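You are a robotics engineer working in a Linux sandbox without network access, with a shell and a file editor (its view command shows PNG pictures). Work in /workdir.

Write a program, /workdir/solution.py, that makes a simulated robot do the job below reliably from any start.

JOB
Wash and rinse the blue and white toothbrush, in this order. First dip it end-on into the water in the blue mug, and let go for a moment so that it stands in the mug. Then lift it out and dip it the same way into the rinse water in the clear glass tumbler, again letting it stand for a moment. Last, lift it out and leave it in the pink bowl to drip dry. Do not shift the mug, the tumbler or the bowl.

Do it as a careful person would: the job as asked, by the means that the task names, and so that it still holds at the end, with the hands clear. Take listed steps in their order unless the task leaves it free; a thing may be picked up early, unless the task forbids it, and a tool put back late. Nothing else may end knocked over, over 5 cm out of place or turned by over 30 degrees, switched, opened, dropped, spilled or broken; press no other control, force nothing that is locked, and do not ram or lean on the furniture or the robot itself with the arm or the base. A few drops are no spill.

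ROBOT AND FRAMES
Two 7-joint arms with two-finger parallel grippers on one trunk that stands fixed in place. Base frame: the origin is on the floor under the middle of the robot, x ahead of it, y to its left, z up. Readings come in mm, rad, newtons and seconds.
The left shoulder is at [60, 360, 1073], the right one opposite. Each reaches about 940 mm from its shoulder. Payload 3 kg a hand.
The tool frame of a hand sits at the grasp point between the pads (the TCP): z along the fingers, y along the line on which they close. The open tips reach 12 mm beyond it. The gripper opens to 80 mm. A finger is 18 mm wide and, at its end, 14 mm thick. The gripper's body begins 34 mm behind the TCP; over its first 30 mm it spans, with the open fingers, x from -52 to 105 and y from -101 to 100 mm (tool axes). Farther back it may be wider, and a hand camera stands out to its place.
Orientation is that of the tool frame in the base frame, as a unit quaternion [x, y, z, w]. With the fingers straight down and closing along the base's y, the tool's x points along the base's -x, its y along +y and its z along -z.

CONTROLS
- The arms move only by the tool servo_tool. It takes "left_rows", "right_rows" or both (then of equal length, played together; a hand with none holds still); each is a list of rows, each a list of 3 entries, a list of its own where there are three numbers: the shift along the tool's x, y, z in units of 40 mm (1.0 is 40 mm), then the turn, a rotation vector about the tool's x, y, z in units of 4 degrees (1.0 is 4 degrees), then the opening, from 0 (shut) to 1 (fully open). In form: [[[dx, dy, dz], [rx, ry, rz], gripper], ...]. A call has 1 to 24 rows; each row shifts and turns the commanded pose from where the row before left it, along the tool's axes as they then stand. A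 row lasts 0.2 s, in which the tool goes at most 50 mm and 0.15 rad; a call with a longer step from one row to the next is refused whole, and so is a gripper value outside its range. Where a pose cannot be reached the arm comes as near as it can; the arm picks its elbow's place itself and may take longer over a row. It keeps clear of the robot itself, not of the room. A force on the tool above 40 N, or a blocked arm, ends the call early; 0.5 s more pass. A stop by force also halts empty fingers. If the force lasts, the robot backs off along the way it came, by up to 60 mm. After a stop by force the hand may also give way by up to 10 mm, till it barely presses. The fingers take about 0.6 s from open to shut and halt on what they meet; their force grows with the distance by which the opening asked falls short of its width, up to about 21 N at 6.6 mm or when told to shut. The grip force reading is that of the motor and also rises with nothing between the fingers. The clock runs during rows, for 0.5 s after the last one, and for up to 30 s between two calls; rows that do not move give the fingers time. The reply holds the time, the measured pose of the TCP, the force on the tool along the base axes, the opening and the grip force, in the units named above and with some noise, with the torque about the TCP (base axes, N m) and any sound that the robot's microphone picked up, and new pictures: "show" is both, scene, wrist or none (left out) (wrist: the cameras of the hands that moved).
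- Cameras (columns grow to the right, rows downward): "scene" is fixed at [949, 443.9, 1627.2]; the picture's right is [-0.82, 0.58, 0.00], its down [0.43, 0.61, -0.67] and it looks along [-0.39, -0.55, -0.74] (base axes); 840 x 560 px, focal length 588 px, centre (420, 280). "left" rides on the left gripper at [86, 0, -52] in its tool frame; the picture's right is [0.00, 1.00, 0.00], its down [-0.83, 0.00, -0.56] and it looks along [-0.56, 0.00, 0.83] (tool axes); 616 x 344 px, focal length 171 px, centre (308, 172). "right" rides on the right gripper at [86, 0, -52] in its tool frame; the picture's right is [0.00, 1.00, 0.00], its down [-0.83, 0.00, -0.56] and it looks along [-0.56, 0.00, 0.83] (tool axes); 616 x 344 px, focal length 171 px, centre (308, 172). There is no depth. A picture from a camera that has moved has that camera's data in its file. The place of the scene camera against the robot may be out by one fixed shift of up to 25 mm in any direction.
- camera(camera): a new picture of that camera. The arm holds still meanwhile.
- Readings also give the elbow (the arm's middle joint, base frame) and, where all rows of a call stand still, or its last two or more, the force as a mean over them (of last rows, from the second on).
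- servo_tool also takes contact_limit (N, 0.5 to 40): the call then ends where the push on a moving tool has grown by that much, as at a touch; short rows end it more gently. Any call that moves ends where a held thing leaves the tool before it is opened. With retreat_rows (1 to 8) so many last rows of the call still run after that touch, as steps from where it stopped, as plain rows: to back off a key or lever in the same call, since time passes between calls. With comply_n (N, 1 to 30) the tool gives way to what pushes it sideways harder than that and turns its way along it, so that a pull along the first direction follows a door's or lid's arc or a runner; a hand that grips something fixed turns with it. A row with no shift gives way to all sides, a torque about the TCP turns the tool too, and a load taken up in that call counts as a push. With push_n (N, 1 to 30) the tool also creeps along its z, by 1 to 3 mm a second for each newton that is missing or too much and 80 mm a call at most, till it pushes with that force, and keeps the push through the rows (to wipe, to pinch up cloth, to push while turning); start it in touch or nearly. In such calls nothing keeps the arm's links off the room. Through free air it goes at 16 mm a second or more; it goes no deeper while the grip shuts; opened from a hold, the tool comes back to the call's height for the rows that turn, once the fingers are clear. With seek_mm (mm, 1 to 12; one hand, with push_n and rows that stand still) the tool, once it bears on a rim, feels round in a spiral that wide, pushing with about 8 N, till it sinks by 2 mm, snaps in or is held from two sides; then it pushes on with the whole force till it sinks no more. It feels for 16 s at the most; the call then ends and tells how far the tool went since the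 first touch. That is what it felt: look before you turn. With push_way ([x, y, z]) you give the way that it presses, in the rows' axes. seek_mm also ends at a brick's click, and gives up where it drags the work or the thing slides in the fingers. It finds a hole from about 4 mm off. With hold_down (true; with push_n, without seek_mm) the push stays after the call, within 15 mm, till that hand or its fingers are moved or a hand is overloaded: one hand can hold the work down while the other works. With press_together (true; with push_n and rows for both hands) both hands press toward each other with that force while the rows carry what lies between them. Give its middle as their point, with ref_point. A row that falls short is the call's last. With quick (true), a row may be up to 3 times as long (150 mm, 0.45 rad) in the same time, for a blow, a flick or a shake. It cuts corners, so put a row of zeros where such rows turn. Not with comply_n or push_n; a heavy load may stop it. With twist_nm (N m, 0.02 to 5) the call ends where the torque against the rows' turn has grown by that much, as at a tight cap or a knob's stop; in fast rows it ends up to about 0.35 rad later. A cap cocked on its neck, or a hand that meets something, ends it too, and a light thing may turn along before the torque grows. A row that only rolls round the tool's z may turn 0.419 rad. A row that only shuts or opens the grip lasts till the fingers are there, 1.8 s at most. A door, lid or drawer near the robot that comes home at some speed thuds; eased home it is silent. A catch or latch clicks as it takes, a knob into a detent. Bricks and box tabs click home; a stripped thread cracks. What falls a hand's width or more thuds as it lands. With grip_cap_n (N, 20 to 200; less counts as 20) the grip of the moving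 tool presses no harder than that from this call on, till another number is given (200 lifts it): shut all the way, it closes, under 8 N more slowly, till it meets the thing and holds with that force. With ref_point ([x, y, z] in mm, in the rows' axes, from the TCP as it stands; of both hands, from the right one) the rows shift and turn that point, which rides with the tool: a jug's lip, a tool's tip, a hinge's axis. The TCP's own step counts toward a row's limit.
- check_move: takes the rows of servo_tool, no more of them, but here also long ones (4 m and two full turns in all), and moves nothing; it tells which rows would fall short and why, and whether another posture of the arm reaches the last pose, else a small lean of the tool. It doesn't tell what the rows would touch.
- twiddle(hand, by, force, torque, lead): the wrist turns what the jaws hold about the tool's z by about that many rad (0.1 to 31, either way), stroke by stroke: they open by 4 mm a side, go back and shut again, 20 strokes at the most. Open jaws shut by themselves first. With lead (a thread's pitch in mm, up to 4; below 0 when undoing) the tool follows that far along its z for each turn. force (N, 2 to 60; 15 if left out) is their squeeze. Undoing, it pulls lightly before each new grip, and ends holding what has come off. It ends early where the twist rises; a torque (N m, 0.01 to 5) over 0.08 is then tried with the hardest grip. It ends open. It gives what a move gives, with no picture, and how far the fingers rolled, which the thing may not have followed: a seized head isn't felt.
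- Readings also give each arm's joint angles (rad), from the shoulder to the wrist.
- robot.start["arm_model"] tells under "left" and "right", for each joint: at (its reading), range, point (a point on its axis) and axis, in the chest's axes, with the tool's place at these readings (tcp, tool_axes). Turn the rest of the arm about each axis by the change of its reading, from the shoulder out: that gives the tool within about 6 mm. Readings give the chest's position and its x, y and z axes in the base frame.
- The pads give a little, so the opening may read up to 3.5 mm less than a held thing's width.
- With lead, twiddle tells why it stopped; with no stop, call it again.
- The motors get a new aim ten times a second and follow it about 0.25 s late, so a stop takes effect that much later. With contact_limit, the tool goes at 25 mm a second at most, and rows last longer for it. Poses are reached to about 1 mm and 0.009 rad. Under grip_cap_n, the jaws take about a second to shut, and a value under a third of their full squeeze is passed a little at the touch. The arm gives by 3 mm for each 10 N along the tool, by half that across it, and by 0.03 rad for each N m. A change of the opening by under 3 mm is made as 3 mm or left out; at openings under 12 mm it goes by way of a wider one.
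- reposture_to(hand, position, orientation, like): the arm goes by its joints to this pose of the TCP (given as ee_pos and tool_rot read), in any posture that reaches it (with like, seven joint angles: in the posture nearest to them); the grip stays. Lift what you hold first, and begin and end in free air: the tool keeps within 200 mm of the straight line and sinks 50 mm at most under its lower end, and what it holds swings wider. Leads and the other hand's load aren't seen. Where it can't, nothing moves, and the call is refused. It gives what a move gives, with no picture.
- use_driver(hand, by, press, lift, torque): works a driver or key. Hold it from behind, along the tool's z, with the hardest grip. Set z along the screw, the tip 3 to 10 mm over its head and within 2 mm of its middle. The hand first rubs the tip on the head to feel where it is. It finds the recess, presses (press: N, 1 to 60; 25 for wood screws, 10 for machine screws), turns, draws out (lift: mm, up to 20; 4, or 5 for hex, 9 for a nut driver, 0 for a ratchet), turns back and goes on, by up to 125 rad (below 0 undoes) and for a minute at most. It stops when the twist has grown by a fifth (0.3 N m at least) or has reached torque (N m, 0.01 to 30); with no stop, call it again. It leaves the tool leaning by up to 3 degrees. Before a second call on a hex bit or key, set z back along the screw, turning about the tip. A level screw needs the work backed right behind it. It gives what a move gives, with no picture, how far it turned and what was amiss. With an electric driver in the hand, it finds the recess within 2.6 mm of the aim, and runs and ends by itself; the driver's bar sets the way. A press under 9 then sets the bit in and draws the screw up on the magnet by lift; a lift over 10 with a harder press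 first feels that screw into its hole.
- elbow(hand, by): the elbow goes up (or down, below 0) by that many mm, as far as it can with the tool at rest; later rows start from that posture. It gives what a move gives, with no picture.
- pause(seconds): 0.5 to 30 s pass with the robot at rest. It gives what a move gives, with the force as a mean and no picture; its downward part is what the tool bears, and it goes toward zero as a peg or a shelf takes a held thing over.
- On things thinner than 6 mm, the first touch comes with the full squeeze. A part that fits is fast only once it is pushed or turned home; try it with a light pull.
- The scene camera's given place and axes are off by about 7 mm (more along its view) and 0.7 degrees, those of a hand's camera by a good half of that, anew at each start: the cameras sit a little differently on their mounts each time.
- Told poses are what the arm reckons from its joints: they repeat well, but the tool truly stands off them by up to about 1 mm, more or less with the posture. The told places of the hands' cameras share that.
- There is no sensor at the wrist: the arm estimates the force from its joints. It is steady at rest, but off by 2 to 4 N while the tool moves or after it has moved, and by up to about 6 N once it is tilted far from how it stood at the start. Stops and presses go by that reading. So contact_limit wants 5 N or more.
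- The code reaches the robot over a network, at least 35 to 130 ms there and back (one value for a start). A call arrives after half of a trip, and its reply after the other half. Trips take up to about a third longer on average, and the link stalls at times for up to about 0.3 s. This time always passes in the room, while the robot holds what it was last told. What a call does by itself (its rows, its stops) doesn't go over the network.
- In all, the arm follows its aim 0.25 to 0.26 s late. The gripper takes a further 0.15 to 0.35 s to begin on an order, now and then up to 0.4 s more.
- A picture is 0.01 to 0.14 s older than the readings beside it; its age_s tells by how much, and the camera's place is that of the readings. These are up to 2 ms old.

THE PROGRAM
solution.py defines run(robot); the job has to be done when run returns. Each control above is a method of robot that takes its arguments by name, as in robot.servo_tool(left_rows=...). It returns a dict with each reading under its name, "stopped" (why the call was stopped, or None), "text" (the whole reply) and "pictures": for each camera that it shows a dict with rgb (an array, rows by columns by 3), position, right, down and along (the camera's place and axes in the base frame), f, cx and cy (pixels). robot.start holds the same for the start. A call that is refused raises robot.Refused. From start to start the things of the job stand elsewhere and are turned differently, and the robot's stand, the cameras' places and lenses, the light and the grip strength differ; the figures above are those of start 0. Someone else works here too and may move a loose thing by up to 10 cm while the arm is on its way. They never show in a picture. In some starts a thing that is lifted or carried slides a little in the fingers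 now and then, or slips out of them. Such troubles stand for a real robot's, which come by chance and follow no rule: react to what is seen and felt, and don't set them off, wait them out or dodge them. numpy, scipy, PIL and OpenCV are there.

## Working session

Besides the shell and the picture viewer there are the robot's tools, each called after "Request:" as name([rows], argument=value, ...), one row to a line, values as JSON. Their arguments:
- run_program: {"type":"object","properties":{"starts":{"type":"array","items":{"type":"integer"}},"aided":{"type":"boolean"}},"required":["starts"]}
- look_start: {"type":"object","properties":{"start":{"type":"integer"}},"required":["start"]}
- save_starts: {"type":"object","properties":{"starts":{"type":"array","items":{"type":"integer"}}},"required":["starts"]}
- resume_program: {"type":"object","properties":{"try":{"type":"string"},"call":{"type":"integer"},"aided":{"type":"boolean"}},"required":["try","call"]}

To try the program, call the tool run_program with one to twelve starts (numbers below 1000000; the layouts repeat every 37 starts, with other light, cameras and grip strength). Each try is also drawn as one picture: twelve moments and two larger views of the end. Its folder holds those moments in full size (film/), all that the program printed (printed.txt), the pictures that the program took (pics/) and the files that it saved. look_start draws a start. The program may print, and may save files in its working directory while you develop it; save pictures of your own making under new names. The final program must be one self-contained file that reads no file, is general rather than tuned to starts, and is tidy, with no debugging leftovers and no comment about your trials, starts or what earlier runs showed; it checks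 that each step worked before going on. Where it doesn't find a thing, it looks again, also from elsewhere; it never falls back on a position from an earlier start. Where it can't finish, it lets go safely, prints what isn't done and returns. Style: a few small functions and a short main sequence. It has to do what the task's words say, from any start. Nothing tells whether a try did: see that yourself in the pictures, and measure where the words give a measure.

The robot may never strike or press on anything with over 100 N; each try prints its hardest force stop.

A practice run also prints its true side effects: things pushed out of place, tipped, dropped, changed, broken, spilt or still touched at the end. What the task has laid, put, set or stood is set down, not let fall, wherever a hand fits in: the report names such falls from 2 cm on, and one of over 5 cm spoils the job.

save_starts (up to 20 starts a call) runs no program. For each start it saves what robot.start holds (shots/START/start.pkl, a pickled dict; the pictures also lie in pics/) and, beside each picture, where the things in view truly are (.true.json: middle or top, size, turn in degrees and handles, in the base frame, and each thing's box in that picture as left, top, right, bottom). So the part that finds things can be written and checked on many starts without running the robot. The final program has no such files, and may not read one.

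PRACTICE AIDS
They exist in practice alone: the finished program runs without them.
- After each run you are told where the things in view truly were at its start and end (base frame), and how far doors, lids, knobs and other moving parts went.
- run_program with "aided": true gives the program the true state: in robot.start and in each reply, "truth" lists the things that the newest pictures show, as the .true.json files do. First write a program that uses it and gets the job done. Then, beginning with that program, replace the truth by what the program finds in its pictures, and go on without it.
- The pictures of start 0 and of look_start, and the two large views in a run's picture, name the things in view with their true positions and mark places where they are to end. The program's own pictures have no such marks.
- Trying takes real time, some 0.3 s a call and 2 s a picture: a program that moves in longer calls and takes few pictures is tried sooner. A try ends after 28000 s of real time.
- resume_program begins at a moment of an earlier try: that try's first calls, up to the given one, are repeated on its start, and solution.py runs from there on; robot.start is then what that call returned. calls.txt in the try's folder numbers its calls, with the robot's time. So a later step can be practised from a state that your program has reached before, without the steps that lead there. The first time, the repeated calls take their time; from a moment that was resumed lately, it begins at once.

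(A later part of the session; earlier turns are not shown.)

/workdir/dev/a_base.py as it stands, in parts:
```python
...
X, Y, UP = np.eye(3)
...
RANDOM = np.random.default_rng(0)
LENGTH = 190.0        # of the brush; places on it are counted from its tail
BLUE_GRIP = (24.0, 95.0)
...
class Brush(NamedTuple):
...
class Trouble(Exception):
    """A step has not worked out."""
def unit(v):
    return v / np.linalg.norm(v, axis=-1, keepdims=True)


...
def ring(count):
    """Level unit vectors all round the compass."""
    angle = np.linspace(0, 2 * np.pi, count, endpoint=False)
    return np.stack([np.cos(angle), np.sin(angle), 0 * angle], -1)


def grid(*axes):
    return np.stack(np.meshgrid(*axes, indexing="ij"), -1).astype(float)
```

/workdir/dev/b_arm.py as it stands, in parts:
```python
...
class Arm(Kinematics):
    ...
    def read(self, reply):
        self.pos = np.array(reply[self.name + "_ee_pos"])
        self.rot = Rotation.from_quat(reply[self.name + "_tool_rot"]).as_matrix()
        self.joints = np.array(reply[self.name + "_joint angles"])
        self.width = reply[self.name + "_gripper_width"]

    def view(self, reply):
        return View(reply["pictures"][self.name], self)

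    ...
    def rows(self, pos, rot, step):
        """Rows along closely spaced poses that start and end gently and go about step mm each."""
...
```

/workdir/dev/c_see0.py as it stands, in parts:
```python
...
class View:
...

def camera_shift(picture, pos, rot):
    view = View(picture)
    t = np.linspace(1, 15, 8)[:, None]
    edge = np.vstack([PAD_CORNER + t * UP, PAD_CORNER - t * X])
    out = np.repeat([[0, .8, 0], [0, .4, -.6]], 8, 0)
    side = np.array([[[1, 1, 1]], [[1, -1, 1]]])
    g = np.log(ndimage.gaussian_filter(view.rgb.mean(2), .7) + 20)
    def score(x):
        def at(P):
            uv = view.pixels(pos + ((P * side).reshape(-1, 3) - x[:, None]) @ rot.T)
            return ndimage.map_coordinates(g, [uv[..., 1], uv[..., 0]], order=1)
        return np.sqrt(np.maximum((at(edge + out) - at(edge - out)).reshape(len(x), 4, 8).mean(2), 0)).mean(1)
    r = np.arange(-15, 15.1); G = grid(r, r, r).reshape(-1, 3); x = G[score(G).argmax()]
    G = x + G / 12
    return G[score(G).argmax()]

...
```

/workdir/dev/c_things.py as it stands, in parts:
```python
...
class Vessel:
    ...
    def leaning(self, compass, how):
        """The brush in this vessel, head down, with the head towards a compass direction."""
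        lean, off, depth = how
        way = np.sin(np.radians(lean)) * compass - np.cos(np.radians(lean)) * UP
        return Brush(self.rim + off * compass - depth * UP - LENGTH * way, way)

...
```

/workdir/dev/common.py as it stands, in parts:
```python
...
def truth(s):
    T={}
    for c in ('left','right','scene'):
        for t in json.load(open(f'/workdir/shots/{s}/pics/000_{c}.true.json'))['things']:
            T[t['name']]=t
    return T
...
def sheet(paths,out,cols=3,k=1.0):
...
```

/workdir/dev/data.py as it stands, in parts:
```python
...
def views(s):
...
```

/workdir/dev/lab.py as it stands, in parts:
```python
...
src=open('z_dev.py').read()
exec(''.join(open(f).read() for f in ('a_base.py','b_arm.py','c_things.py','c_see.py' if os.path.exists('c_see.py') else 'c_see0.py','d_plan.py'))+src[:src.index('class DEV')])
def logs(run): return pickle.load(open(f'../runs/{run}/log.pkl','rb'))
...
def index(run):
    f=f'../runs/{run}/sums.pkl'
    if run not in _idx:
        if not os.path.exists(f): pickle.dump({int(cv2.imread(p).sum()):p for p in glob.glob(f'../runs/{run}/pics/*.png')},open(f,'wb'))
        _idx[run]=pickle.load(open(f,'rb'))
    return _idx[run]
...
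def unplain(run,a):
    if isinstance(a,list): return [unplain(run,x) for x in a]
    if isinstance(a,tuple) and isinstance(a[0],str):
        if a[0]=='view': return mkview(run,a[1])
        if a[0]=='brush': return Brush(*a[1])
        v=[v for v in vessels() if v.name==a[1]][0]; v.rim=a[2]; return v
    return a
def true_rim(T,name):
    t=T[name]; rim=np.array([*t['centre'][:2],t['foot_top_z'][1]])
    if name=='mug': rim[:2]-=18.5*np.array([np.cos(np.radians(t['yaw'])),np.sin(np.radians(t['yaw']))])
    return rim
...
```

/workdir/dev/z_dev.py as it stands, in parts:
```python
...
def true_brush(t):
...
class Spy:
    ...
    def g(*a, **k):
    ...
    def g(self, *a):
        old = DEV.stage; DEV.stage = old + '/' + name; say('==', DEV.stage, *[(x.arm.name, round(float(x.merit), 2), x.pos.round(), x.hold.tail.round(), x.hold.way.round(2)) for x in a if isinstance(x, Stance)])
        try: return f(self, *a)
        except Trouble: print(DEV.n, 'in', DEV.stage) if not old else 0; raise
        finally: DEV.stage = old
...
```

View /workdir/dev/z.jpg

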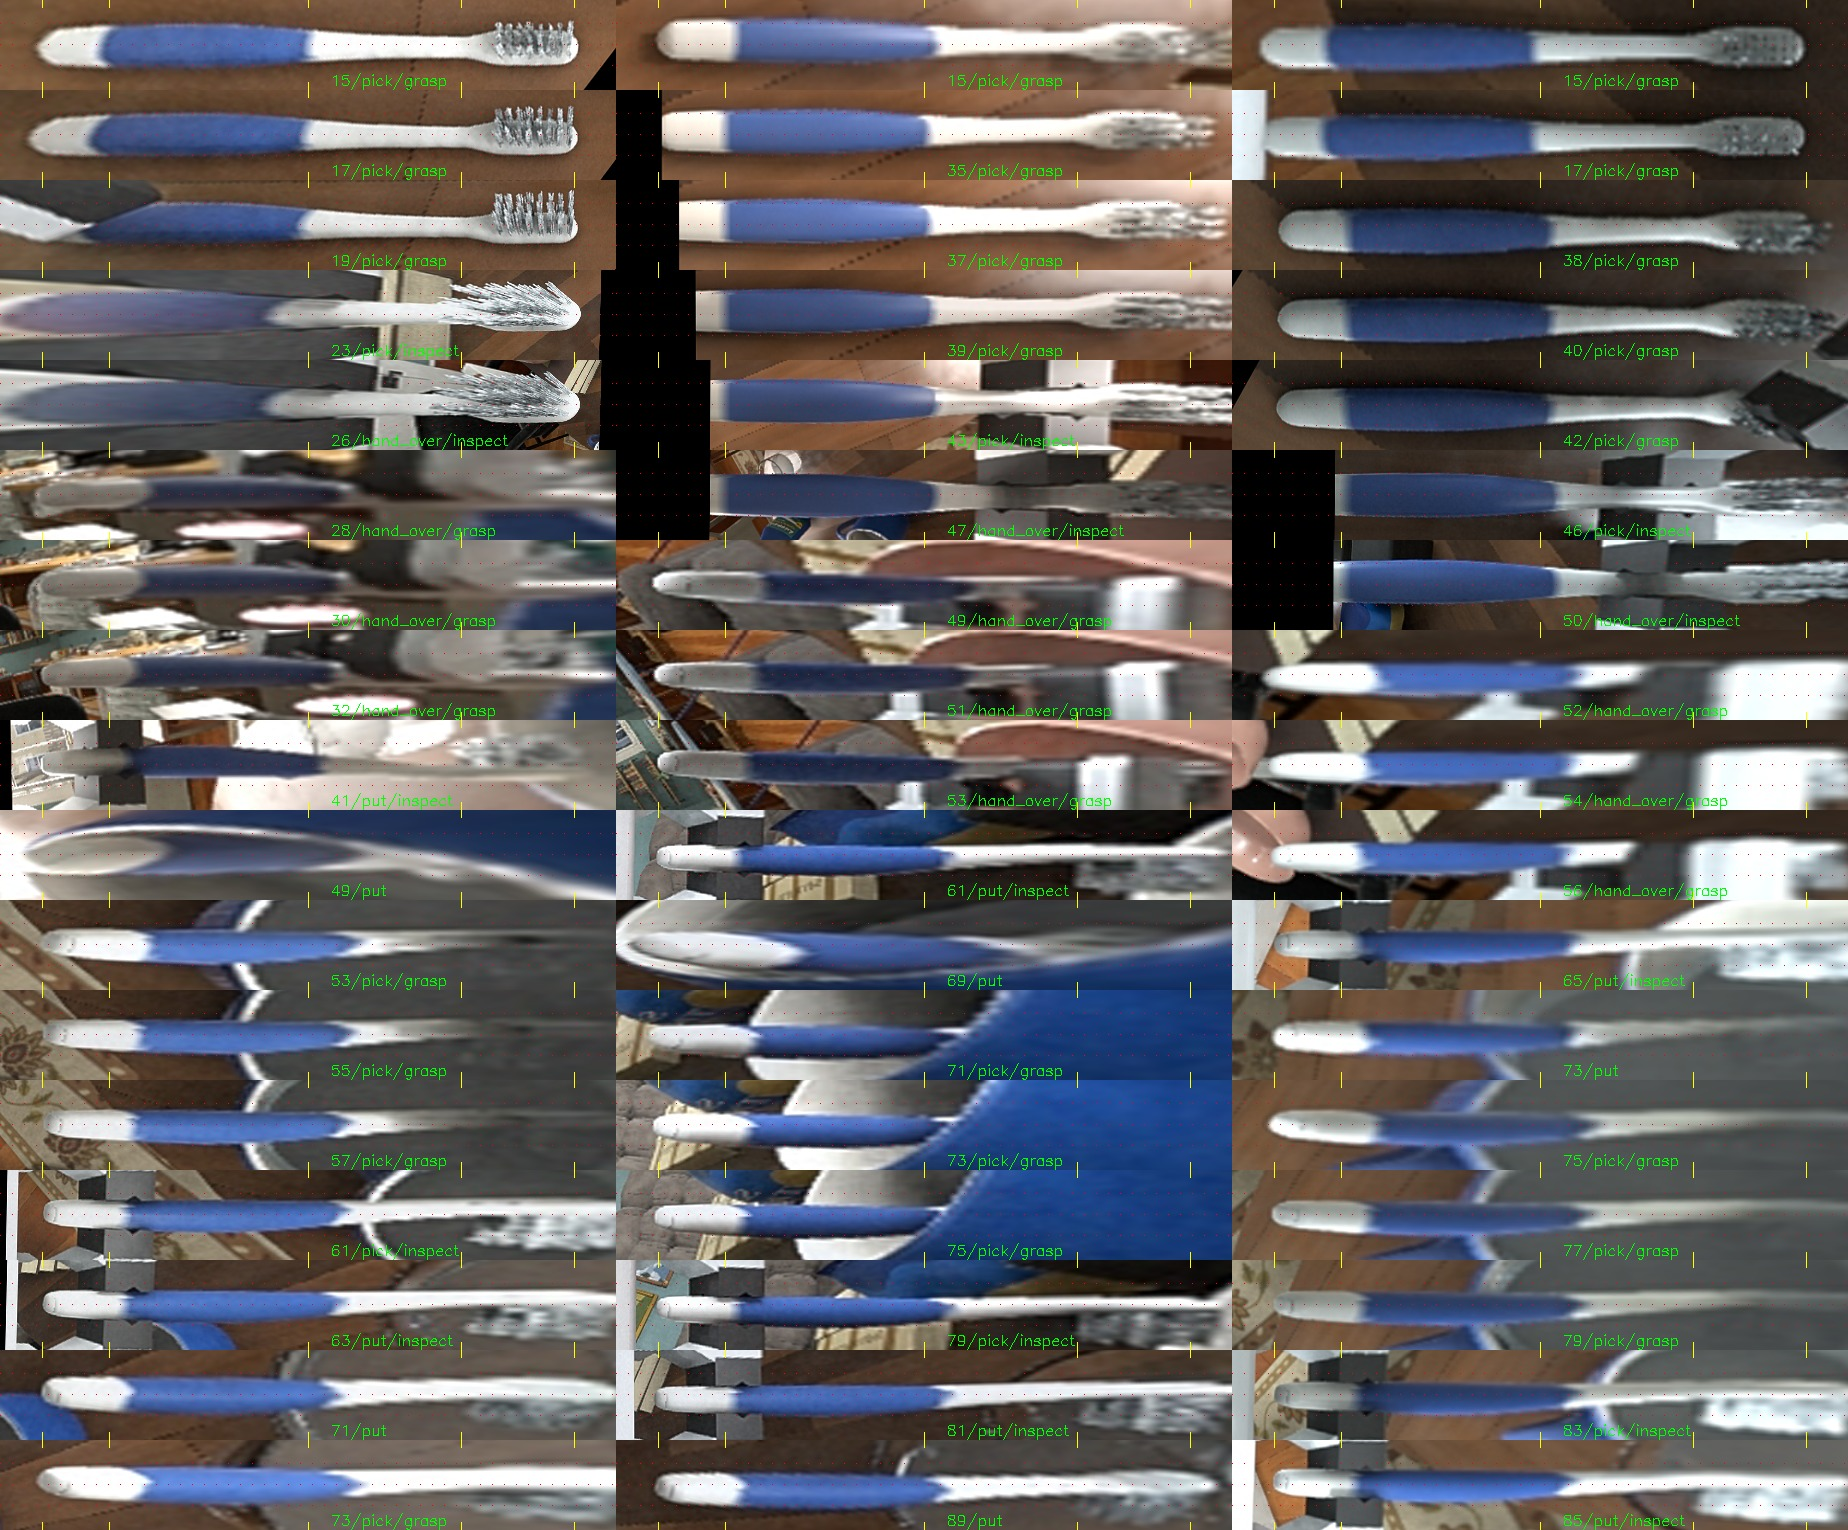

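```bash
cd /workdir/dev; cat > c_see.py <<'EOF'


# ---------------------------------------------------------------- seeing

PAD_CORNER = np.array([9.0, 49.2, -5.0])  # of an open finger, on the camera's side (tool frame)
SPOTS = np.r_[np.arange(2, 104, 4), np.arange(108, 190, 9)]  # places on the brush that are looked at
GIRTH = np.interp(SPOTS, [0, 8, 50, 95, 125, 145, 160], [4, 5, 6.6, 5.2, 3.8, 4, 6])  # its radius there
ANCHORS = np.array([20.0, 120.0])  # two places that fix its pose


class View:
    def __init__(self, picture, arm=None):
        self.rgb, self.f, self.centre = picture["rgb"], picture["f"], np.array([picture["cx"], picture["cy"]])
        self.axes = np.column_stack([picture["right"], picture["down"], picture["along"]])
        self.place = picture["position"] + (arm.rot @ arm.camera_shift if arm else 0)
        self.logs = np.log(cv2.GaussianBlur(self.rgb.astype(np.float32), (0, 0), 0.6) + 15)
        self.logs[int(0.92 * len(self.rgb)):] = np.nan  # the hand's body

    def pixels(self, points):
        local = (points - self.place) @ self.axes
        return self.centre - 0.5 + self.f * local[..., :2] / np.maximum(local[..., 2:], 1e-3)

    def colours(self, points):
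        """The logarithms of red, green and blue at these points; NaN where they are out of sight."""
        where = self.pixels(points).astype(np.float32).clip(-9, 9999).reshape(len(points), -1, 2)
        return cv2.remap(self.logs, where, None, cv2.INTER_LINEAR, borderValue=(np.nan,) * 3).reshape(points.shape)


def blueness(colours):
    return colours[..., 2] - colours[..., 0]


def likeness(view, ends):
    """How well (0 to 1) each spot of brushes with these anchor points shows its colour and its two edges."""
    way = unit(ends[:, 1:] - ends[:, :1])
    axis = ends[:, :1] + (SPOTS - ANCHORS[0])[:, None] * way
    side = unit(np.cross(way, view.place - ends[:, :1]))
    front, radius = np.cross(side, way), GIRTH[:, None]
    inner = [view.colours(axis + radius * (0.85 * front + turn * side)) for turn in (-0.45, 0.45)]
    outer = [view.colours(axis + (radius + 2.5) * turn * side) for turn in (-1, 1)]
    on_grip = (SPOTS > BLUE_GRIP[0]) & (SPOTS < BLUE_GRIP[1])
    score = 0
    for within, beside in zip(inner, outer):
        blue = blueness(within)
        white = np.exp(-(blue / 0.3) ** 2) * np.clip(within[..., 1] - 3.9, 0, 1)
        colour = np.where(on_grip, np.clip(blue / 0.4, 0, 1), white)
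        score = score + colour * (0.2 + 0.3 * np.tanh(np.linalg.norm(within - beside, axis=-1) / 0.6))
    return np.nan_to_num(score, nan=0.3)


def rate_brushes(views, ends):
    """The mean likeness in those views that are nearest."""
    weights = np.array([np.linalg.norm(ends.mean(1) - view.place, axis=1) ** -2 for view in views])
    return (weights * [likeness(view, ends).mean(1) for view in views]).sum(0) / weights.sum(0)


def fit_brush(views, guesses, loose):
    """The brush that suits the views best, near one of the guesses; the rows of loose are its likely shifts."""
    guesses = np.array([guess.at(ANCHORS) for guess in guesses])
    ends = guesses[RANDOM.integers(len(guesses), size=1500)] + RANDOM.normal(size=(1500, 2, 3)) @ loose
    for _ in range(16):
        stray = (((ends[:, None] - guesses) @ np.linalg.inv(loose)) ** 2).sum((2, 3)).min(1)
        elite = ends[(rate_brushes(views, ends) - 0.006 * stray).argsort()[-30:]]
        a, b, c = elite[RANDOM.integers(30, size=(3, 200))]
        ends = np.vstack([elite, a + 0.6 * (b - c) + 0.1 * RANDOM.normal(size=a.shape) @ loose])
    first, second = elite[-1]
    way = unit(second - first)
    return Brush(first - ANCHORS[0] * way, way)

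EOF
python3 - <<'EOF'
s=open('c_see0.py').read()
open('c_see.py','a').write(s[s.index('def camera_shift'):])
EOF
cat > t_fit.py <<'EOF'
from lab import *
rng=np.random.default_rng(1); rows={}; ims=[]
for run in sys.argv[1:]:
    for e in logs(run):
        if e['fn'] not in('fit_brush','standing_brush') or not e['out']: continue
        a=unplain(run,e['args']); t=true_brush(e['T']['toothbrush']); t0=time.time(); V=a[0]
        if e['fn']=='fit_brush':
            loose=a[2]; d=rng.normal(size=(2,3))@loose*.7; g=t.at(ANCHORS)+d; w=unit(g[1]-g[0]); G=[Brush(g[0]-20*w,w)]
        else: loose=4*np.eye(3); G=[a[1].leaning(c,a[1].rest) for c in ring(36)]; V=V[-1:]
        b=fit_brush(V,G,loose); R=V[-1].meta['arm']['rot']; sc=likeness(V[-1],b.at(ANCHORS)[None])[0]
        err=np.r_[(b.at(22)-t.at(22))@R,(b.at(190)-t.at(190))@R]
        key=e['stage']+str(len(V))+('L' if t.way[2]>-.2 and t.tail[2]<770 else '')+('E' if 'inspect' in e['stage'] and abs(t.way@R[:,2])>.9 else '')
        rows.setdefault(key,[]).append(np.r_[err,sc[SPOTS<90].mean(),sc.mean(),time.time()-t0])
np.set_printoptions(precision=2,suppress=True,linewidth=200)
for k,r in sorted(rows.items()):
    r=np.array(r); print(k.ljust(22),len(r),'mean',r[:,:6].mean(0).round(1),'max',abs(r[:,:6]).max(0).round(1),'sc',r[:,6:8].min(0),r[:,6:8].mean(0),'t %.2f'%r[:,8].mean())
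EOF
OMP_NUM_THREADS=1 python3 t_fit.py 007_start111 007_start112 007_start115 007_start141
```

```text
/hand_over/grasp1      3 mean [ 2.3 -0.   0.6 -3.6  2.1  0.4] max [4.6 1.4 1.9 6.7 7.3 1.8] sc [0.46 0.43] [0.74 0.69] t 0.07
/hand_over/grasp2      3 mean [ 0.3 -0.8  2.1 -8.   3.5  1.7] max [ 2.3  1.5  3.6 17.2  9.7  2.5] sc [0.5  0.48] [0.78 0.73] t 0.15
/hand_over/grasp3      3 mean [ 1.  -0.4  1.1 -4.7  1.2  1. ] max [2.7 0.9 3.  7.2 4.4 3. ] sc [0.58 0.56] [0.82 0.76] t 0.22
/hand_over/inspect1    3 mean [-1.9 -0.1  0.7 -1.6 -0.5  3.4] max [ 3.5  1.1  2.7  3.2  1.6 11.4] sc [0.55 0.67] [0.72 0.75] t 0.08
/pick/grasp1           6 mean [ 3.  -1.2 -0.9 -3.9  1.6 -1.2] max [ 5.7  2.7  5.4 11.1  7.9  5.8] sc [0.43 0.47] [0.84 0.76] t 0.08
/pick/grasp1L          6 mean [-1.2 -1.   0.4 -0.7 -0.4  0.3] max [3.  2.2 1.6 2.5 2.5 3.2] sc [0.71 0.81] [0.9 0.9] t 0.08
/pick/grasp2           6 mean [ 0.5 -1.3  1.5 -3.2  1.4  1.3] max [2.8 3.1 4.5 8.8 7.4 4.5] sc [0.53 0.55] [0.86 0.78] t 0.15
/pick/grasp2L          5 mean [-0.8 -0.   0.7 -1.4 -0.4 -0.1] max [2.7 2.3 2.6 3.9 3.1 3.2] sc [0.69 0.77] [0.89 0.89] t 0.15
/pick/grasp3           6 mean [ 1.2 -0.8  1.5 -3.4 -0.1  1.3] max [ 2.9  3.1  4.  12.4  7.8  3.2] sc [0.63 0.6 ] [0.89 0.79] t 0.21
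/pick/grasp3L          4 mean [-0.9  0.2  1.3 -1.5 -0.2  1.1] max [2.8 1.7 2.  3.4 2.5 2.7] sc [0.38 0.58] [0.76 0.8 ] t 0.22
/pick/inspect1         3 mean [-1.1  0.1  1.3 -0.9  1.1  1.3] max [1.5 1.9 2.  1.4 1.9 5. ] sc [0.54 0.66] [0.7  0.76] t 0.08
/pick/inspect1E        6 mean [ 0.8 -0.3  0.7 -1.2  0.2  0.7] max [2.9 0.8 3.9 3.9 2.2 3.9] sc [0.61 0.54] [0.88 0.85] t 0.08
/put/inspect1E         9 mean [ 1.4 -0.2  0.5 -4.1  0.3  0.3] max [ 5.2  0.9  3.3 13.2  3.9  3.5] sc [0.79 0.76] [0.9  0.87] t 0.08
/put1                  9 mean [ 4.8 -0.3 -5.6 -9.4 -1.  -5.9] max [10.2  1.4 11.6 29.6  4.  13.3] sc [0.4  0.32] [0.79 0.74] t 0.09
```

```bash
cd /workdir/dev; cat > c_things.py <<'EOF'


# ---------------------------------------------------------------- vessels

@dataclass(eq=False)
class Vessel:
    name: str
    radius: float    # at the rim
    height: float
    colour: tuple    # of the rim
    rings: tuple     # radii at which that colour shows, and then two at which it does not
    contrast: float  # between them, in natural logarithms of brightness
    raised: float    # how far over the table it may stand
    put: tuple       # lean (degrees) of the brush as it is let go; its tip's way off the axis and depth under the rim
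    rest: tuple      # the same once it stands by itself
    rim: np.ndarray = None  # the middle of it

    def leaning(self, compass, how):
        """The brush in this vessel, head down, with the head towards a compass direction."""
        lean, off, depth = how
        way = np.sin(np.radians(lean)) * compass - np.cos(np.radians(lean)) * UP
        return Brush(self.rim + off * compass - depth * UP - LENGTH * way, way)

    def resting(self):
        return [self.leaning(compass, self.rest) for compass in ring(36)]

    def contains(self, brush):
        tip = brush.at(LENGTH - 10) - self.rim
        return np.linalg.norm(tip[:2]) < self.radius + 10 and -self.height - 15 < tip[2] < -25 and brush.tail[2] > self.rim[2]

    def way_out(self, brush):
        """The shift that brings the brush's tip over the middle of the rim."""
        return self.rim + 30 * UP - brush.at(LENGTH)


def vessels():
    return [Vessel("mug", 39, 95, (240, 240, 240), (36, 42, 45), 0.6, 0, (24, 17, 82), (31, 29, 87)),
            Vessel("tumbler", 39, 92, (0, 0, 0), (38.5, 34.5, 42.5), 0.15, 0, (24, 15, 75), (31, 25, 80)),
            Vessel("pink bowl", 84, 76, (240, 175, 160), (80, 88, 92), 0.6, 200, (54, 24, 60), (55, 30, 62))]
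EOF
python3 - <<'EOF'
s=open('c_see.py').read()
i=s.index('def camera_shift')
s=s[:i]+'''
def blend(views, points):
    """The mean colours that the views show at these points, clear of the fingers; near views count most."""
    total = weight = 0
    for view in views:
        colours = view.colours(points)
        seen = ~np.isnan(colours[..., :1]) & (view.pixels(points)[..., 1:] < 0.62 * len(view.rgb))
        near = seen * np.linalg.norm(points - view.place, axis=-1, keepdims=True) ** -3
        total, weight = total + near * np.nan_to_num(colours), weight + near
    return total / (weight + 1e-15)


def best_rim(views, vessel, middle, span):
    """The score (up to 1) and the place of the circle most like the vessel's rim, within span of middle and as high."""
    pitch = vessel.radius / 30
    steps = np.arange(-span - 40 * pitch, span + 40 * pitch, pitch)
    points = middle + grid(steps, steps, [0])[:, :, 0]
    unlike = np.linalg.norm(blend(views, points) - np.log(np.add(vessel.colour, 15)), axis=-1)
    score = 0
    for compass in ring(36)[:, :2]:
        on, *off = (np.roll(unlike, np.round(-radius * compass / pitch).astype(int), (0, 1))[40:-40, 40:-40] for radius in vessel.rings)
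        score = score + np.tanh((np.minimum(*off) - on) / vessel.contrast) / 36
    score = ndimage.gaussian_filter(score, 0.7)
    return score.max(), points[40:-40, 40:-40].reshape(-1, 3)[score.argmax()]


def find_vessel(views, vessel, table):
    def search(middle, span, lifts):
        return max((best_rim(views, vessel, middle + lift * UP, span) for lift in lifts), key=lambda found: found[0])

    score, rim = search(np.array([700, 0, table + vessel.height]), 450, np.arange(0, vessel.raised + 1, 25))
    if vessel.raised:
        score, rim = search(rim, 20, np.arange(-18, 19, 2))
    find_vessel.score = score
    if score < 0.2:
        raise Trouble(f"the {vessel.name} is not to be seen")
    return rim


'''+s[i:]
open('c_see.py','w').write(s)
s=open('lab.py').read()
s+='''
def scan_views(run):
    e=[e for e in logs(run) if e['fn']=='find_vessel'][0]
    return unplain(run,e['args'][0]),e['T']
def old_views(s):
    import data
    P=data.views(s); return [View(p) for p in P['left']+P['right']],common.truth(s%37)
'''
open('lab.py','w').write(s)
EOF
cat > t_ves.py <<'EOF'
from lab import *
for run in sys.argv[1:]:
    V,T=old_views(int(run)) if run.isdigit() else scan_views(run); out=[]; t0=time.time()
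    for v in vessels():
        try: r=find_vessel(V,v,750); out+=[(r-true_rim(T,v.name)).round(1),'%.2f'%find_vessel.score]
        except Trouble: out+=['none %.2f'%find_vessel.score]
    print(run,*out,'t %.0f'%(time.time()-t0),flush=True)
EOF
export OMP_NUM_THREADS=1; (python3 t_ves.py 37 38 40 42 44 49 58 61 > /tmp/a.txt 2>&1 &) ; python3 t_ves.py 63 68 69 72 007_start111 007_start112 007_start115 007_start141; sleep 5; cat /tmp/a.txt
```

```text
63 [ 1.6 -0.5  0. ] 0.88 [ 2.  -3.1  0. ] 0.24 [-8.6  3.2 10. ] 0.52 t 10
68 [-0.  -0.1  0. ] 0.87 [-1.9 -2.6  0. ] 0.68 [-5.8  1.2  4. ] 0.65 t 10
69 [-1.   2.4  0. ] 0.86 [-2.1 -0.4  0. ] 0.61 [-5.8 -1.6  6. ] 0.61 t 10
72 [1.4 2.2 0. ] 0.86 [0.3 0.8 0. ] 0.32 [-5.8  3.6  6. ] 0.62 t 10
007_start111 [1.6 0.7 0. ] 0.75 [ 0.4 -2.4  0. ] 0.36 [-8.6 -1.6  8. ] 0.61 t 12
007_start112 [-1.  -0.9  0. ] 0.82 none 0.01 [-14.    2.6   8. ] 0.52 t 13
007_start115 [0.2 1.3 0. ] 0.79 [-1.4 -0.7  0. ] 0.50 [-5.8  0.8  6. ] 0.59 t 12
007_start141 [-3.  0.  0.] 0.92 [-2.9 -2.8  0. ] 0.58 [-8.6  0.8  8. ] 0.58 t 12
37 [-1.  1.  0.] 0.77 [-0.9 -2.4  0. ] 0.28 [-8.6 -1.6  8. ] 0.60 t 10
38 [-1.  3.  0.] 0.83 none 0.01 [-11.2   2.6   6. ] 0.61 t 10
40 [ 2.3 -1.   0. ] 0.84 [-0.3 -1.2  0. ] 0.38 [-5.8  0.4  8. ] 0.55 t 10
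42 [ 0.4 -0.1  0. ] 0.83 none 0.12 [-5.8  3.6  6. ] 0.56 t 10
44 [-4.7  1.6  0. ] 0.90 none 0.00 [-11.2   2.6   4. ] 0.61 t 9
49 [-2.4  1.6  0. ] 0.61 none 0.02 [-5.8 -1.6  6. ] 0.59 t 10
58 [1.  1.8 0. ] 0.80 [-1.4 -1.   0. ] 0.22 [-8.6  3.2  8. ] 0.58 t 10
61 [-0.1  1.7  0. ] 0.85 none 0.12 [-11.2   5.4   8. ] 0.56 t 10
```

```bash
cd /workdir/dev; cat > t_bl.py <<'EOF'
from lab import *
ims=[]
for run in sys.argv[1:]:
    V,T=old_views(int(run)) if run.isdigit() else scan_views(run); row=[]
    for v in vessels():
        r=true_rim(T,v.name); a=np.linspace(-1.6,1.6,220)*v.radius; P=r+grid(-a,-a,[0])[:,:,0]
        near=min(V,key=lambda w:np.linalg.norm(w.place-r)+1e4*(np.isnan(w.colours(P)).any() or w.pixels(r)[1]>200))
        for c in (blend(V,P),np.nan_to_num(near.colours(P))):
            im=np.clip((np.exp(c)-15)*(2 if v.name=='tumbler' else 1),0,255).astype('u1')
            for u in ring(16): cv2.circle(im,tuple((109.5+u[:2]*110/1.6).round().astype(int).tolist()),1,(255,0,0),-1)
            row.append(im)
    ims.append(np.hstack(row))
common.sheet(ims,'z.jpg',1)
EOF
python3 t_bl.py 007_start112 007_start141 007_start111 44 49 42
```

```text
(no output)
```

View /workdir/dev/z.jpg

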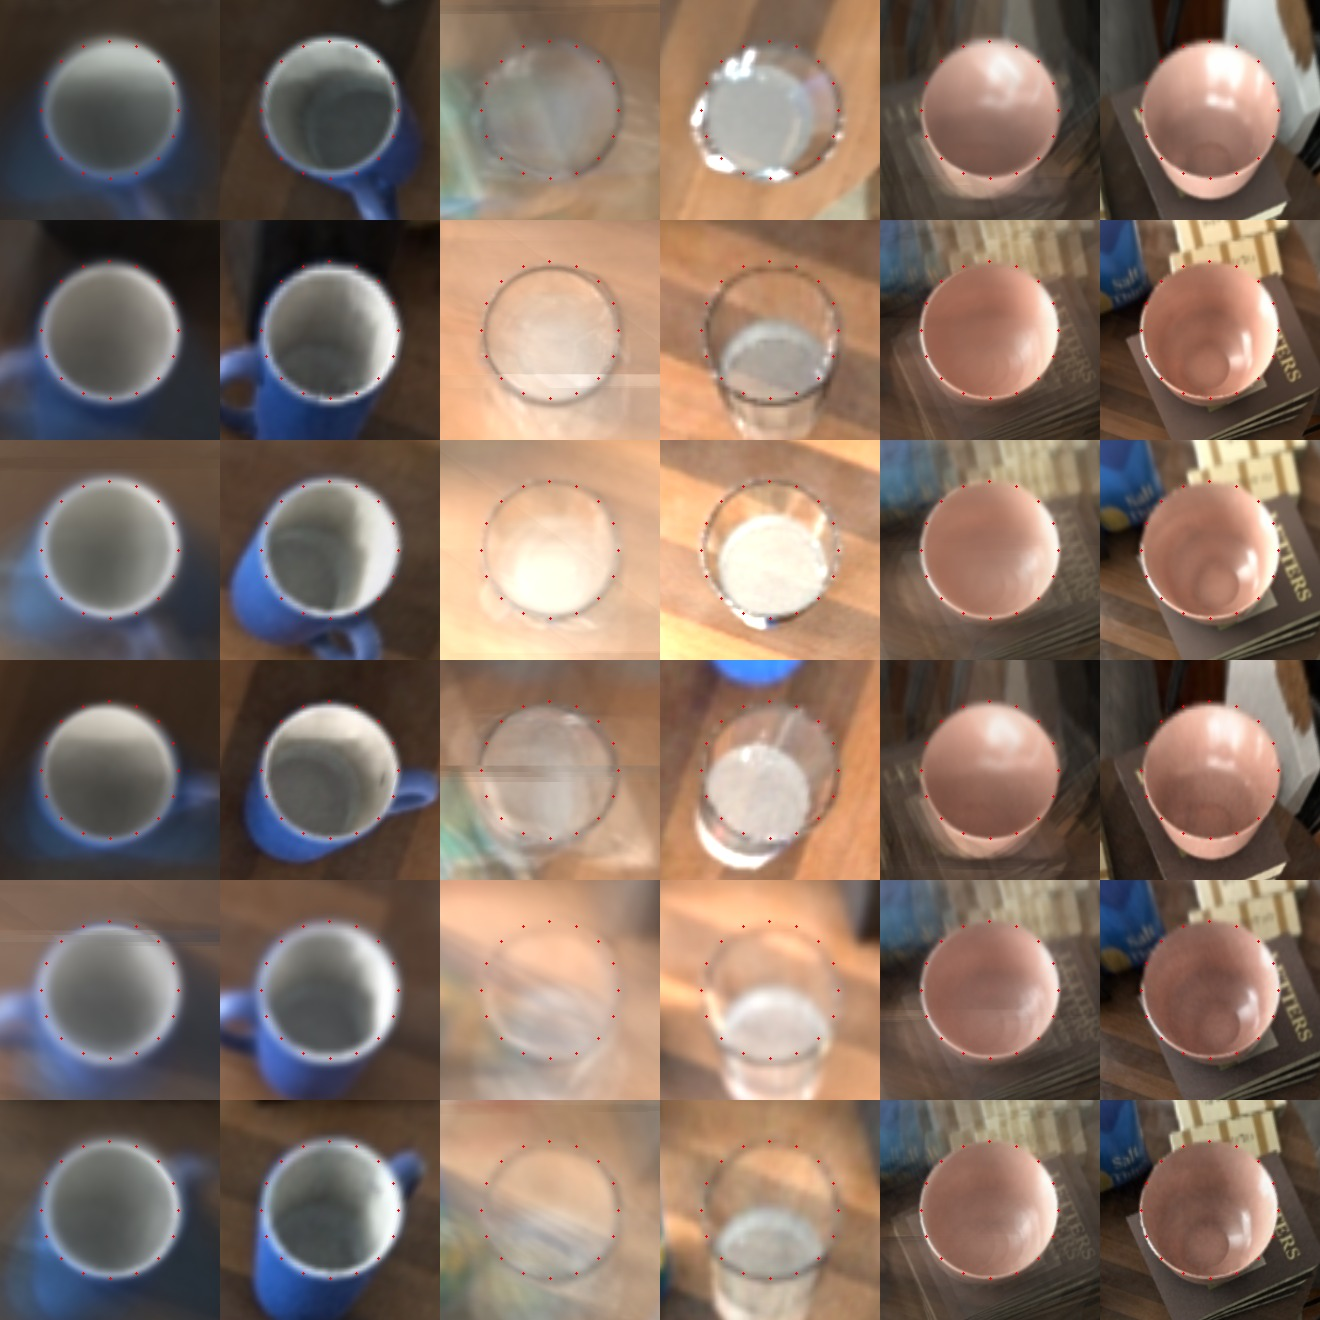

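```bash
cd /workdir/dev; cat > t_ring.py <<'EOF'
from lab import *
def feats(views, points, eps):
    total = weight = 0
    for view in views:
        c = view.colours(points)
        gx, gy = cv2.Sobel(c, -1, 0, 1) / 8, cv2.Sobel(c, -1, 1, 0) / 8
        e = (gx * gx + gy * gy).sum(-1) + eps ** 2
        f = np.dstack([(gx * gx - gy * gy).sum(-1) / e, 2 * (gx * gy).sum(-1) / e, c])
        seen = ~np.isnan(f[..., :1]) & (view.pixels(points)[..., 1:] < 0.62 * len(view.rgb))
        near = seen * np.linalg.norm(points - view.place, axis=-1, keepdims=True) ** -3
        total, weight = total + near * np.nan_to_num(f), weight + near
    return (total / (weight + 1e-15)).astype('f4')
def ringscore(F, R, pitch, w=1.5):
    d = grid(np.arange(-40, 41), np.arange(-40, 41)); r = np.linalg.norm(d, axis=-1); a = np.arctan2(d[..., 1], d[..., 0])
    k = np.exp(-.5 * ((r - R / pitch) / w) ** 2); k /= k.sum()
    return cv2.filter2D(F[..., 0], -1, k * np.cos(2 * a)) + cv2.filter2D(F[..., 1], -1, k * np.sin(2 * a))
if __name__=='__main__':
  for run in sys.argv[1:]:
    V,T=old_views(int(run)) if run.isdigit() else scan_views(run); t0=time.time()
    pitch=1.3; st=np.arange(-480,480,pitch); P=np.array([700,0,843])+grid(st,st,[0])[:,:,0]
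    F=feats(V,P,0.04); S=ringscore(F,38,pitch); B=F[...,4]-F[...,2]; out=[]
    for _ in range(4):
        i=np.unravel_index(S.argmax(),S.shape); p=P[i]; d=np.linalg.norm(P-p,axis=-1); n='?'+str(p[:2].round())
        for name in('mug','tumbler'):
            if np.linalg.norm(p-true_rim(T,name))<10: n=name[0]+str((p-true_rim(T,name))[:2].round(1))
        out.append('%s %.2f in %.2f out %.2f'%(n,S[i],B[d<25].mean(),B[(d>41)&(d<48)].mean())); S[d<45]=0
    print(run[-3:],' | '.join(out),flush=True)
EOF
export OMP_NUM_THREADS=1; (python3 t_ring.py 37 38 40 42 44 49 58 61 > /tmp/a.txt 2>&1 &) ; python3 t_ring.py 63 68 69 72 007_start111 007_start112 007_start115 007_start141; sleep 5; cat /tmp/a.txt
```

```text
63 m[ 1.5 -3.2] 0.73 in -0.10 out 0.11 | t[-2.  -1.9] 0.51 in -0.27 out -0.36 | ?[880. 251.] 0.31 in 0.75 out 0.34 | ?[1109. -282.] 0.26 in -0.25 out -0.33
68 m[-0.1 -2.8] 0.80 in -0.02 out 0.19 | t[-2.  -1.4] 0.59 in -0.21 out -0.34 | ?[877. 382.] 0.28 in 0.82 out 0.47 | ?[932. 123.] 0.28 in -0.25 out -0.19
69 m[-1.1 -1.6] 0.80 in -0.03 out 0.17 | t[-2.2 -0.5] 0.62 in -0.24 out -0.29 | ?[883. 357.] 0.30 in 0.86 out 0.50 | ?[931. 125.] 0.24 in -0.21 out -0.16
72 m[ 1.3 -1.8] 0.78 in -0.06 out 0.20 | t[0.2 2. ] 0.40 in -0.33 out -0.35 | ?[883. 304.] 0.28 in 0.80 out 0.40 | ?[1012.   79.] 0.24 in 0.00 out 0.01
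111 m[ 2.8 -3.3] 0.77 in -0.06 out 0.06 | t[0.3 0.1] 0.41 in -0.21 out -0.33 | ?[874. 378.] 0.30 in 0.79 out 0.42 | ?[1009.  131.] 0.25 in -0.01 out -0.03
112 m[ 1.5 -2.3] 0.74 in 0.02 out 0.17 | t[ 0.4 -0.7] 0.36 in -0.08 out -0.23 | ?[392. 325.] 0.36 in -0.42 out -0.31 | ?[951. 385.] 0.25 in -0.28 out -0.32
115 m[ 0.1 -2.7] 0.81 in -0.07 out 0.04 | t[-1.5  0.5] 0.49 in -0.22 out -0.35 | ?[880. 304.] 0.29 in 0.82 out 0.40 | ?[1005.   78.] 0.25 in -0.01 out -0.03
141 m[-0.5 -2.7] 0.80 in -0.09 out 0.22 | t[-3.  -1.6] 0.52 in -0.20 out -0.33 | ?[884. 303.] 0.29 in 0.81 out 0.43 | ?[1113. -239.] 0.24 in -0.29 out -0.36
37 m[ 1.5 -3. ] 0.76 in -0.01 out 0.11 | t[-1.   0.1] 0.45 in -0.13 out -0.29 | ?[878. 383.] 0.28 in 0.84 out 0.48 | ?[1005.  131.] 0.27 in 0.05 out 0.02
38 m[2.8 1.6] 0.73 in -0.05 out 0.15 | ?[396. 330.] 0.40 in -0.56 out -0.42 | t[0.4 3.2] 0.39 in -0.12 out -0.22 | ?[375. 164.] 0.28 in 0.85 out 0.06
40 m[ 3.5 -3.7] 0.79 in -0.07 out 0.17 | t[ 0.9 -1.3] 0.51 in -0.21 out -0.38 | ?[883. 252.] 0.30 in 0.81 out 0.40 | ?[934.  22.] 0.26 in -0.16 out -0.14
42 m[ 0.3 -2.8] 0.73 in 0.00 out 0.26 | t[-3.1 -0.6] 0.38 in -0.19 out -0.26 | ?[873. 326.] 0.29 in 0.87 out 0.51 | ?[1007.   78.] 0.25 in 0.07 out 0.06
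44 m[-0.9  0.2] 0.79 in -0.08 out 0.14 | t[-2.1  1.1] 0.45 in -0.15 out -0.31 | ?[394. 330.] 0.40 in -0.56 out -0.44 | ?[373. 162.] 0.28 in 0.83 out 0.07
49 m[ 1.4 -2.4] 0.77 in -0.01 out 0.07 | ?[880. 356.] 0.35 in 0.83 out 0.45 | t[-2.1 -0.6] 0.28 in -0.23 out -0.29 | ?[925. 125.] 0.24 in -0.25 out -0.21
58 m[ 0.9 -0.9] 0.74 in -0.02 out 0.21 | t[-0.2  0.2] 0.41 in -0.19 out -0.23 | ?[883. 252.] 0.28 in 0.91 out 0.48 | ?[1008.   24.] 0.25 in 0.04 out 0.04
61 m[3.7 1.6] 0.81 in -0.03 out 0.14 | ?[398. 331.] 0.39 in -0.53 out -0.41 | t[-0.3 -1.3] 0.37 in -0.09 out -0.20 | ?[376. 165.] 0.29 in 0.91 out 0.10
```

```bash
cd /workdir/dev; cat > t_ring2.py <<'EOF'
from t_ring import *
D=[old_views(s) for s in (38,42,49,61)]+[scan_views(r) for r in ('007_start111','007_start112','007_start115','007_start141')]
np.set_printoptions(precision=2,suppress=True,linewidth=220)
for name,zs,Rs in (('tumbler',range(758,850,6),range(28,43,2)),('mug',range(839,851,2),range(33,43)),('pink bowl',range(929,945,2),range(78,90))):
    print(name,list(Rs))
    for z in zs:
        row=[];bl=[]
        for V,T in D:
            pitch=1.3 if name!='pink bowl' else 2.6
            r=true_rim(T,name); r[2]=z; st=np.arange(-45,46)*pitch; P=r+grid(st,st,[0])[:,:,0]; F=feats(V,P,.04); B=F[...,4]-F[...,2]; d=np.linalg.norm(P-r,axis=-1)
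            row.append([ringscore(F,R,pitch,.8)[44:47,44:47].max() for R in Rs]); bl.append([B[(d>R-6)&(d<R-1)].mean()-B[(d>R+1)&(d<R+6)].mean() for R in Rs])
        print(z,np.mean(row,0),np.mean(bl,0) if name=='tumbler' else '')
EOF
python3 t_ring2.py
```

```text
tumbler [28, 30, 32, 34, 36, 38, 40, 42]
758 [0.12 0.17 0.23 0.29 0.31 0.3  0.24 0.17] [0.02 0.04 0.06 0.08 0.09 0.09 0.08 0.06]
764 [0.09 0.13 0.18 0.26 0.32 0.35 0.31 0.24] [0.01 0.02 0.05 0.07 0.09 0.1  0.1  0.08]
770 [0.09 0.13 0.18 0.22 0.28 0.33 0.33 0.29] [0.01 0.02 0.03 0.06 0.08 0.1  0.11 0.1 ]
776 [0.13 0.17 0.18 0.2  0.23 0.28 0.32 0.3 ] [0.   0.01 0.03 0.05 0.09 0.11 0.12 0.11]
782 [0.15 0.17 0.18 0.21 0.26 0.3  0.31 0.28] [-0.    0.01  0.03  0.06  0.1   0.12  0.13  0.11]
788 [0.15 0.2  0.24 0.3  0.33 0.31 0.28 0.23] [0.   0.02 0.05 0.08 0.12 0.12 0.12 0.1 ]
794 [0.17 0.24 0.31 0.36 0.35 0.29 0.21 0.15] [0.01 0.04 0.08 0.1  0.12 0.11 0.1  0.08]
800 [0.22 0.27 0.32 0.32 0.28 0.23 0.18 0.14] [0.04 0.07 0.1  0.11 0.11 0.09 0.07 0.06]
806 [0.23 0.26 0.26 0.22 0.18 0.16 0.16 0.15] [0.06 0.08 0.09 0.09 0.08 0.07 0.05 0.04]
812 [0.22 0.22 0.2  0.16 0.13 0.14 0.15 0.15] [0.07 0.07 0.08 0.07 0.06 0.05 0.04 0.04]
818 [0.19 0.19 0.18 0.16 0.14 0.15 0.17 0.18] [0.06 0.06 0.06 0.05 0.05 0.04 0.04 0.04]
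824 [0.16 0.18 0.18 0.19 0.19 0.19 0.21 0.21] [0.05 0.04 0.04 0.04 0.04 0.04 0.04 0.04]
830 [0.12 0.16 0.19 0.22 0.25 0.29 0.28 0.25] [0.03 0.03 0.02 0.02 0.03 0.04 0.05 0.05]
836 [0.06 0.1  0.16 0.26 0.36 0.4  0.36 0.28] [0.02 0.01 0.01 0.01 0.02 0.04 0.06 0.07]
842 [0.03 0.08 0.17 0.28 0.4  0.44 0.39 0.3 ] [ 0.01  0.   -0.   -0.    0.02  0.04  0.07  0.07]
848 [0.08 0.14 0.21 0.27 0.3  0.33 0.32 0.24] [ 0.   -0.   -0.   -0.    0.02  0.04  0.06  0.07]
mug [33, 34, 35, 36, 37, 38, 39, 40, 41, 42]
839 [0.54 0.57 0.6  0.64 0.68 0.7  0.72 0.72 0.7  0.65] 
841 [0.55 0.58 0.62 0.66 0.71 0.75 0.77 0.79 0.78 0.73] 
843 [0.56 0.6  0.64 0.7  0.75 0.78 0.81 0.84 0.83 0.78] 
845 [0.55 0.61 0.67 0.72 0.76 0.79 0.83 0.85 0.84 0.8 ] 
847 [0.53 0.62 0.68 0.73 0.77 0.8  0.82 0.84 0.83 0.78] 
849 [0.51 0.6  0.67 0.73 0.78 0.8  0.81 0.8  0.78 0.73] 
pink bowl [78, 79, 80, 81, 82, 83, 84, 85, 86, 87, 88, 89]
929 [0.41 0.41 0.42 0.43 0.45 0.47 0.48 0.5  0.51 0.51 0.51 0.49] 
931 [0.43 0.45 0.46 0.5  0.54 0.57 0.59 0.6  0.61 0.6  0.57 0.53] 
933 [0.44 0.48 0.52 0.59 0.64 0.67 0.68 0.68 0.67 0.65 0.6  0.54] 
935 [0.46 0.52 0.59 0.67 0.72 0.74 0.74 0.73 0.71 0.66 0.6  0.52] 
937 [0.49 0.56 0.64 0.7  0.75 0.77 0.77 0.75 0.71 0.65 0.58 0.5 ] 
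939 [0.52 0.59 0.66 0.72 0.76 0.77 0.77 0.74 0.69 0.62 0.54 0.46] 
941 [0.53 0.6  0.67 0.71 0.74 0.74 0.72 0.68 0.63 0.57 0.49 0.43] 
943 [0.5  0.56 0.61 0.64 0.65 0.65 0.63 0.6  0.55 0.5  0.45 0.39] 
```

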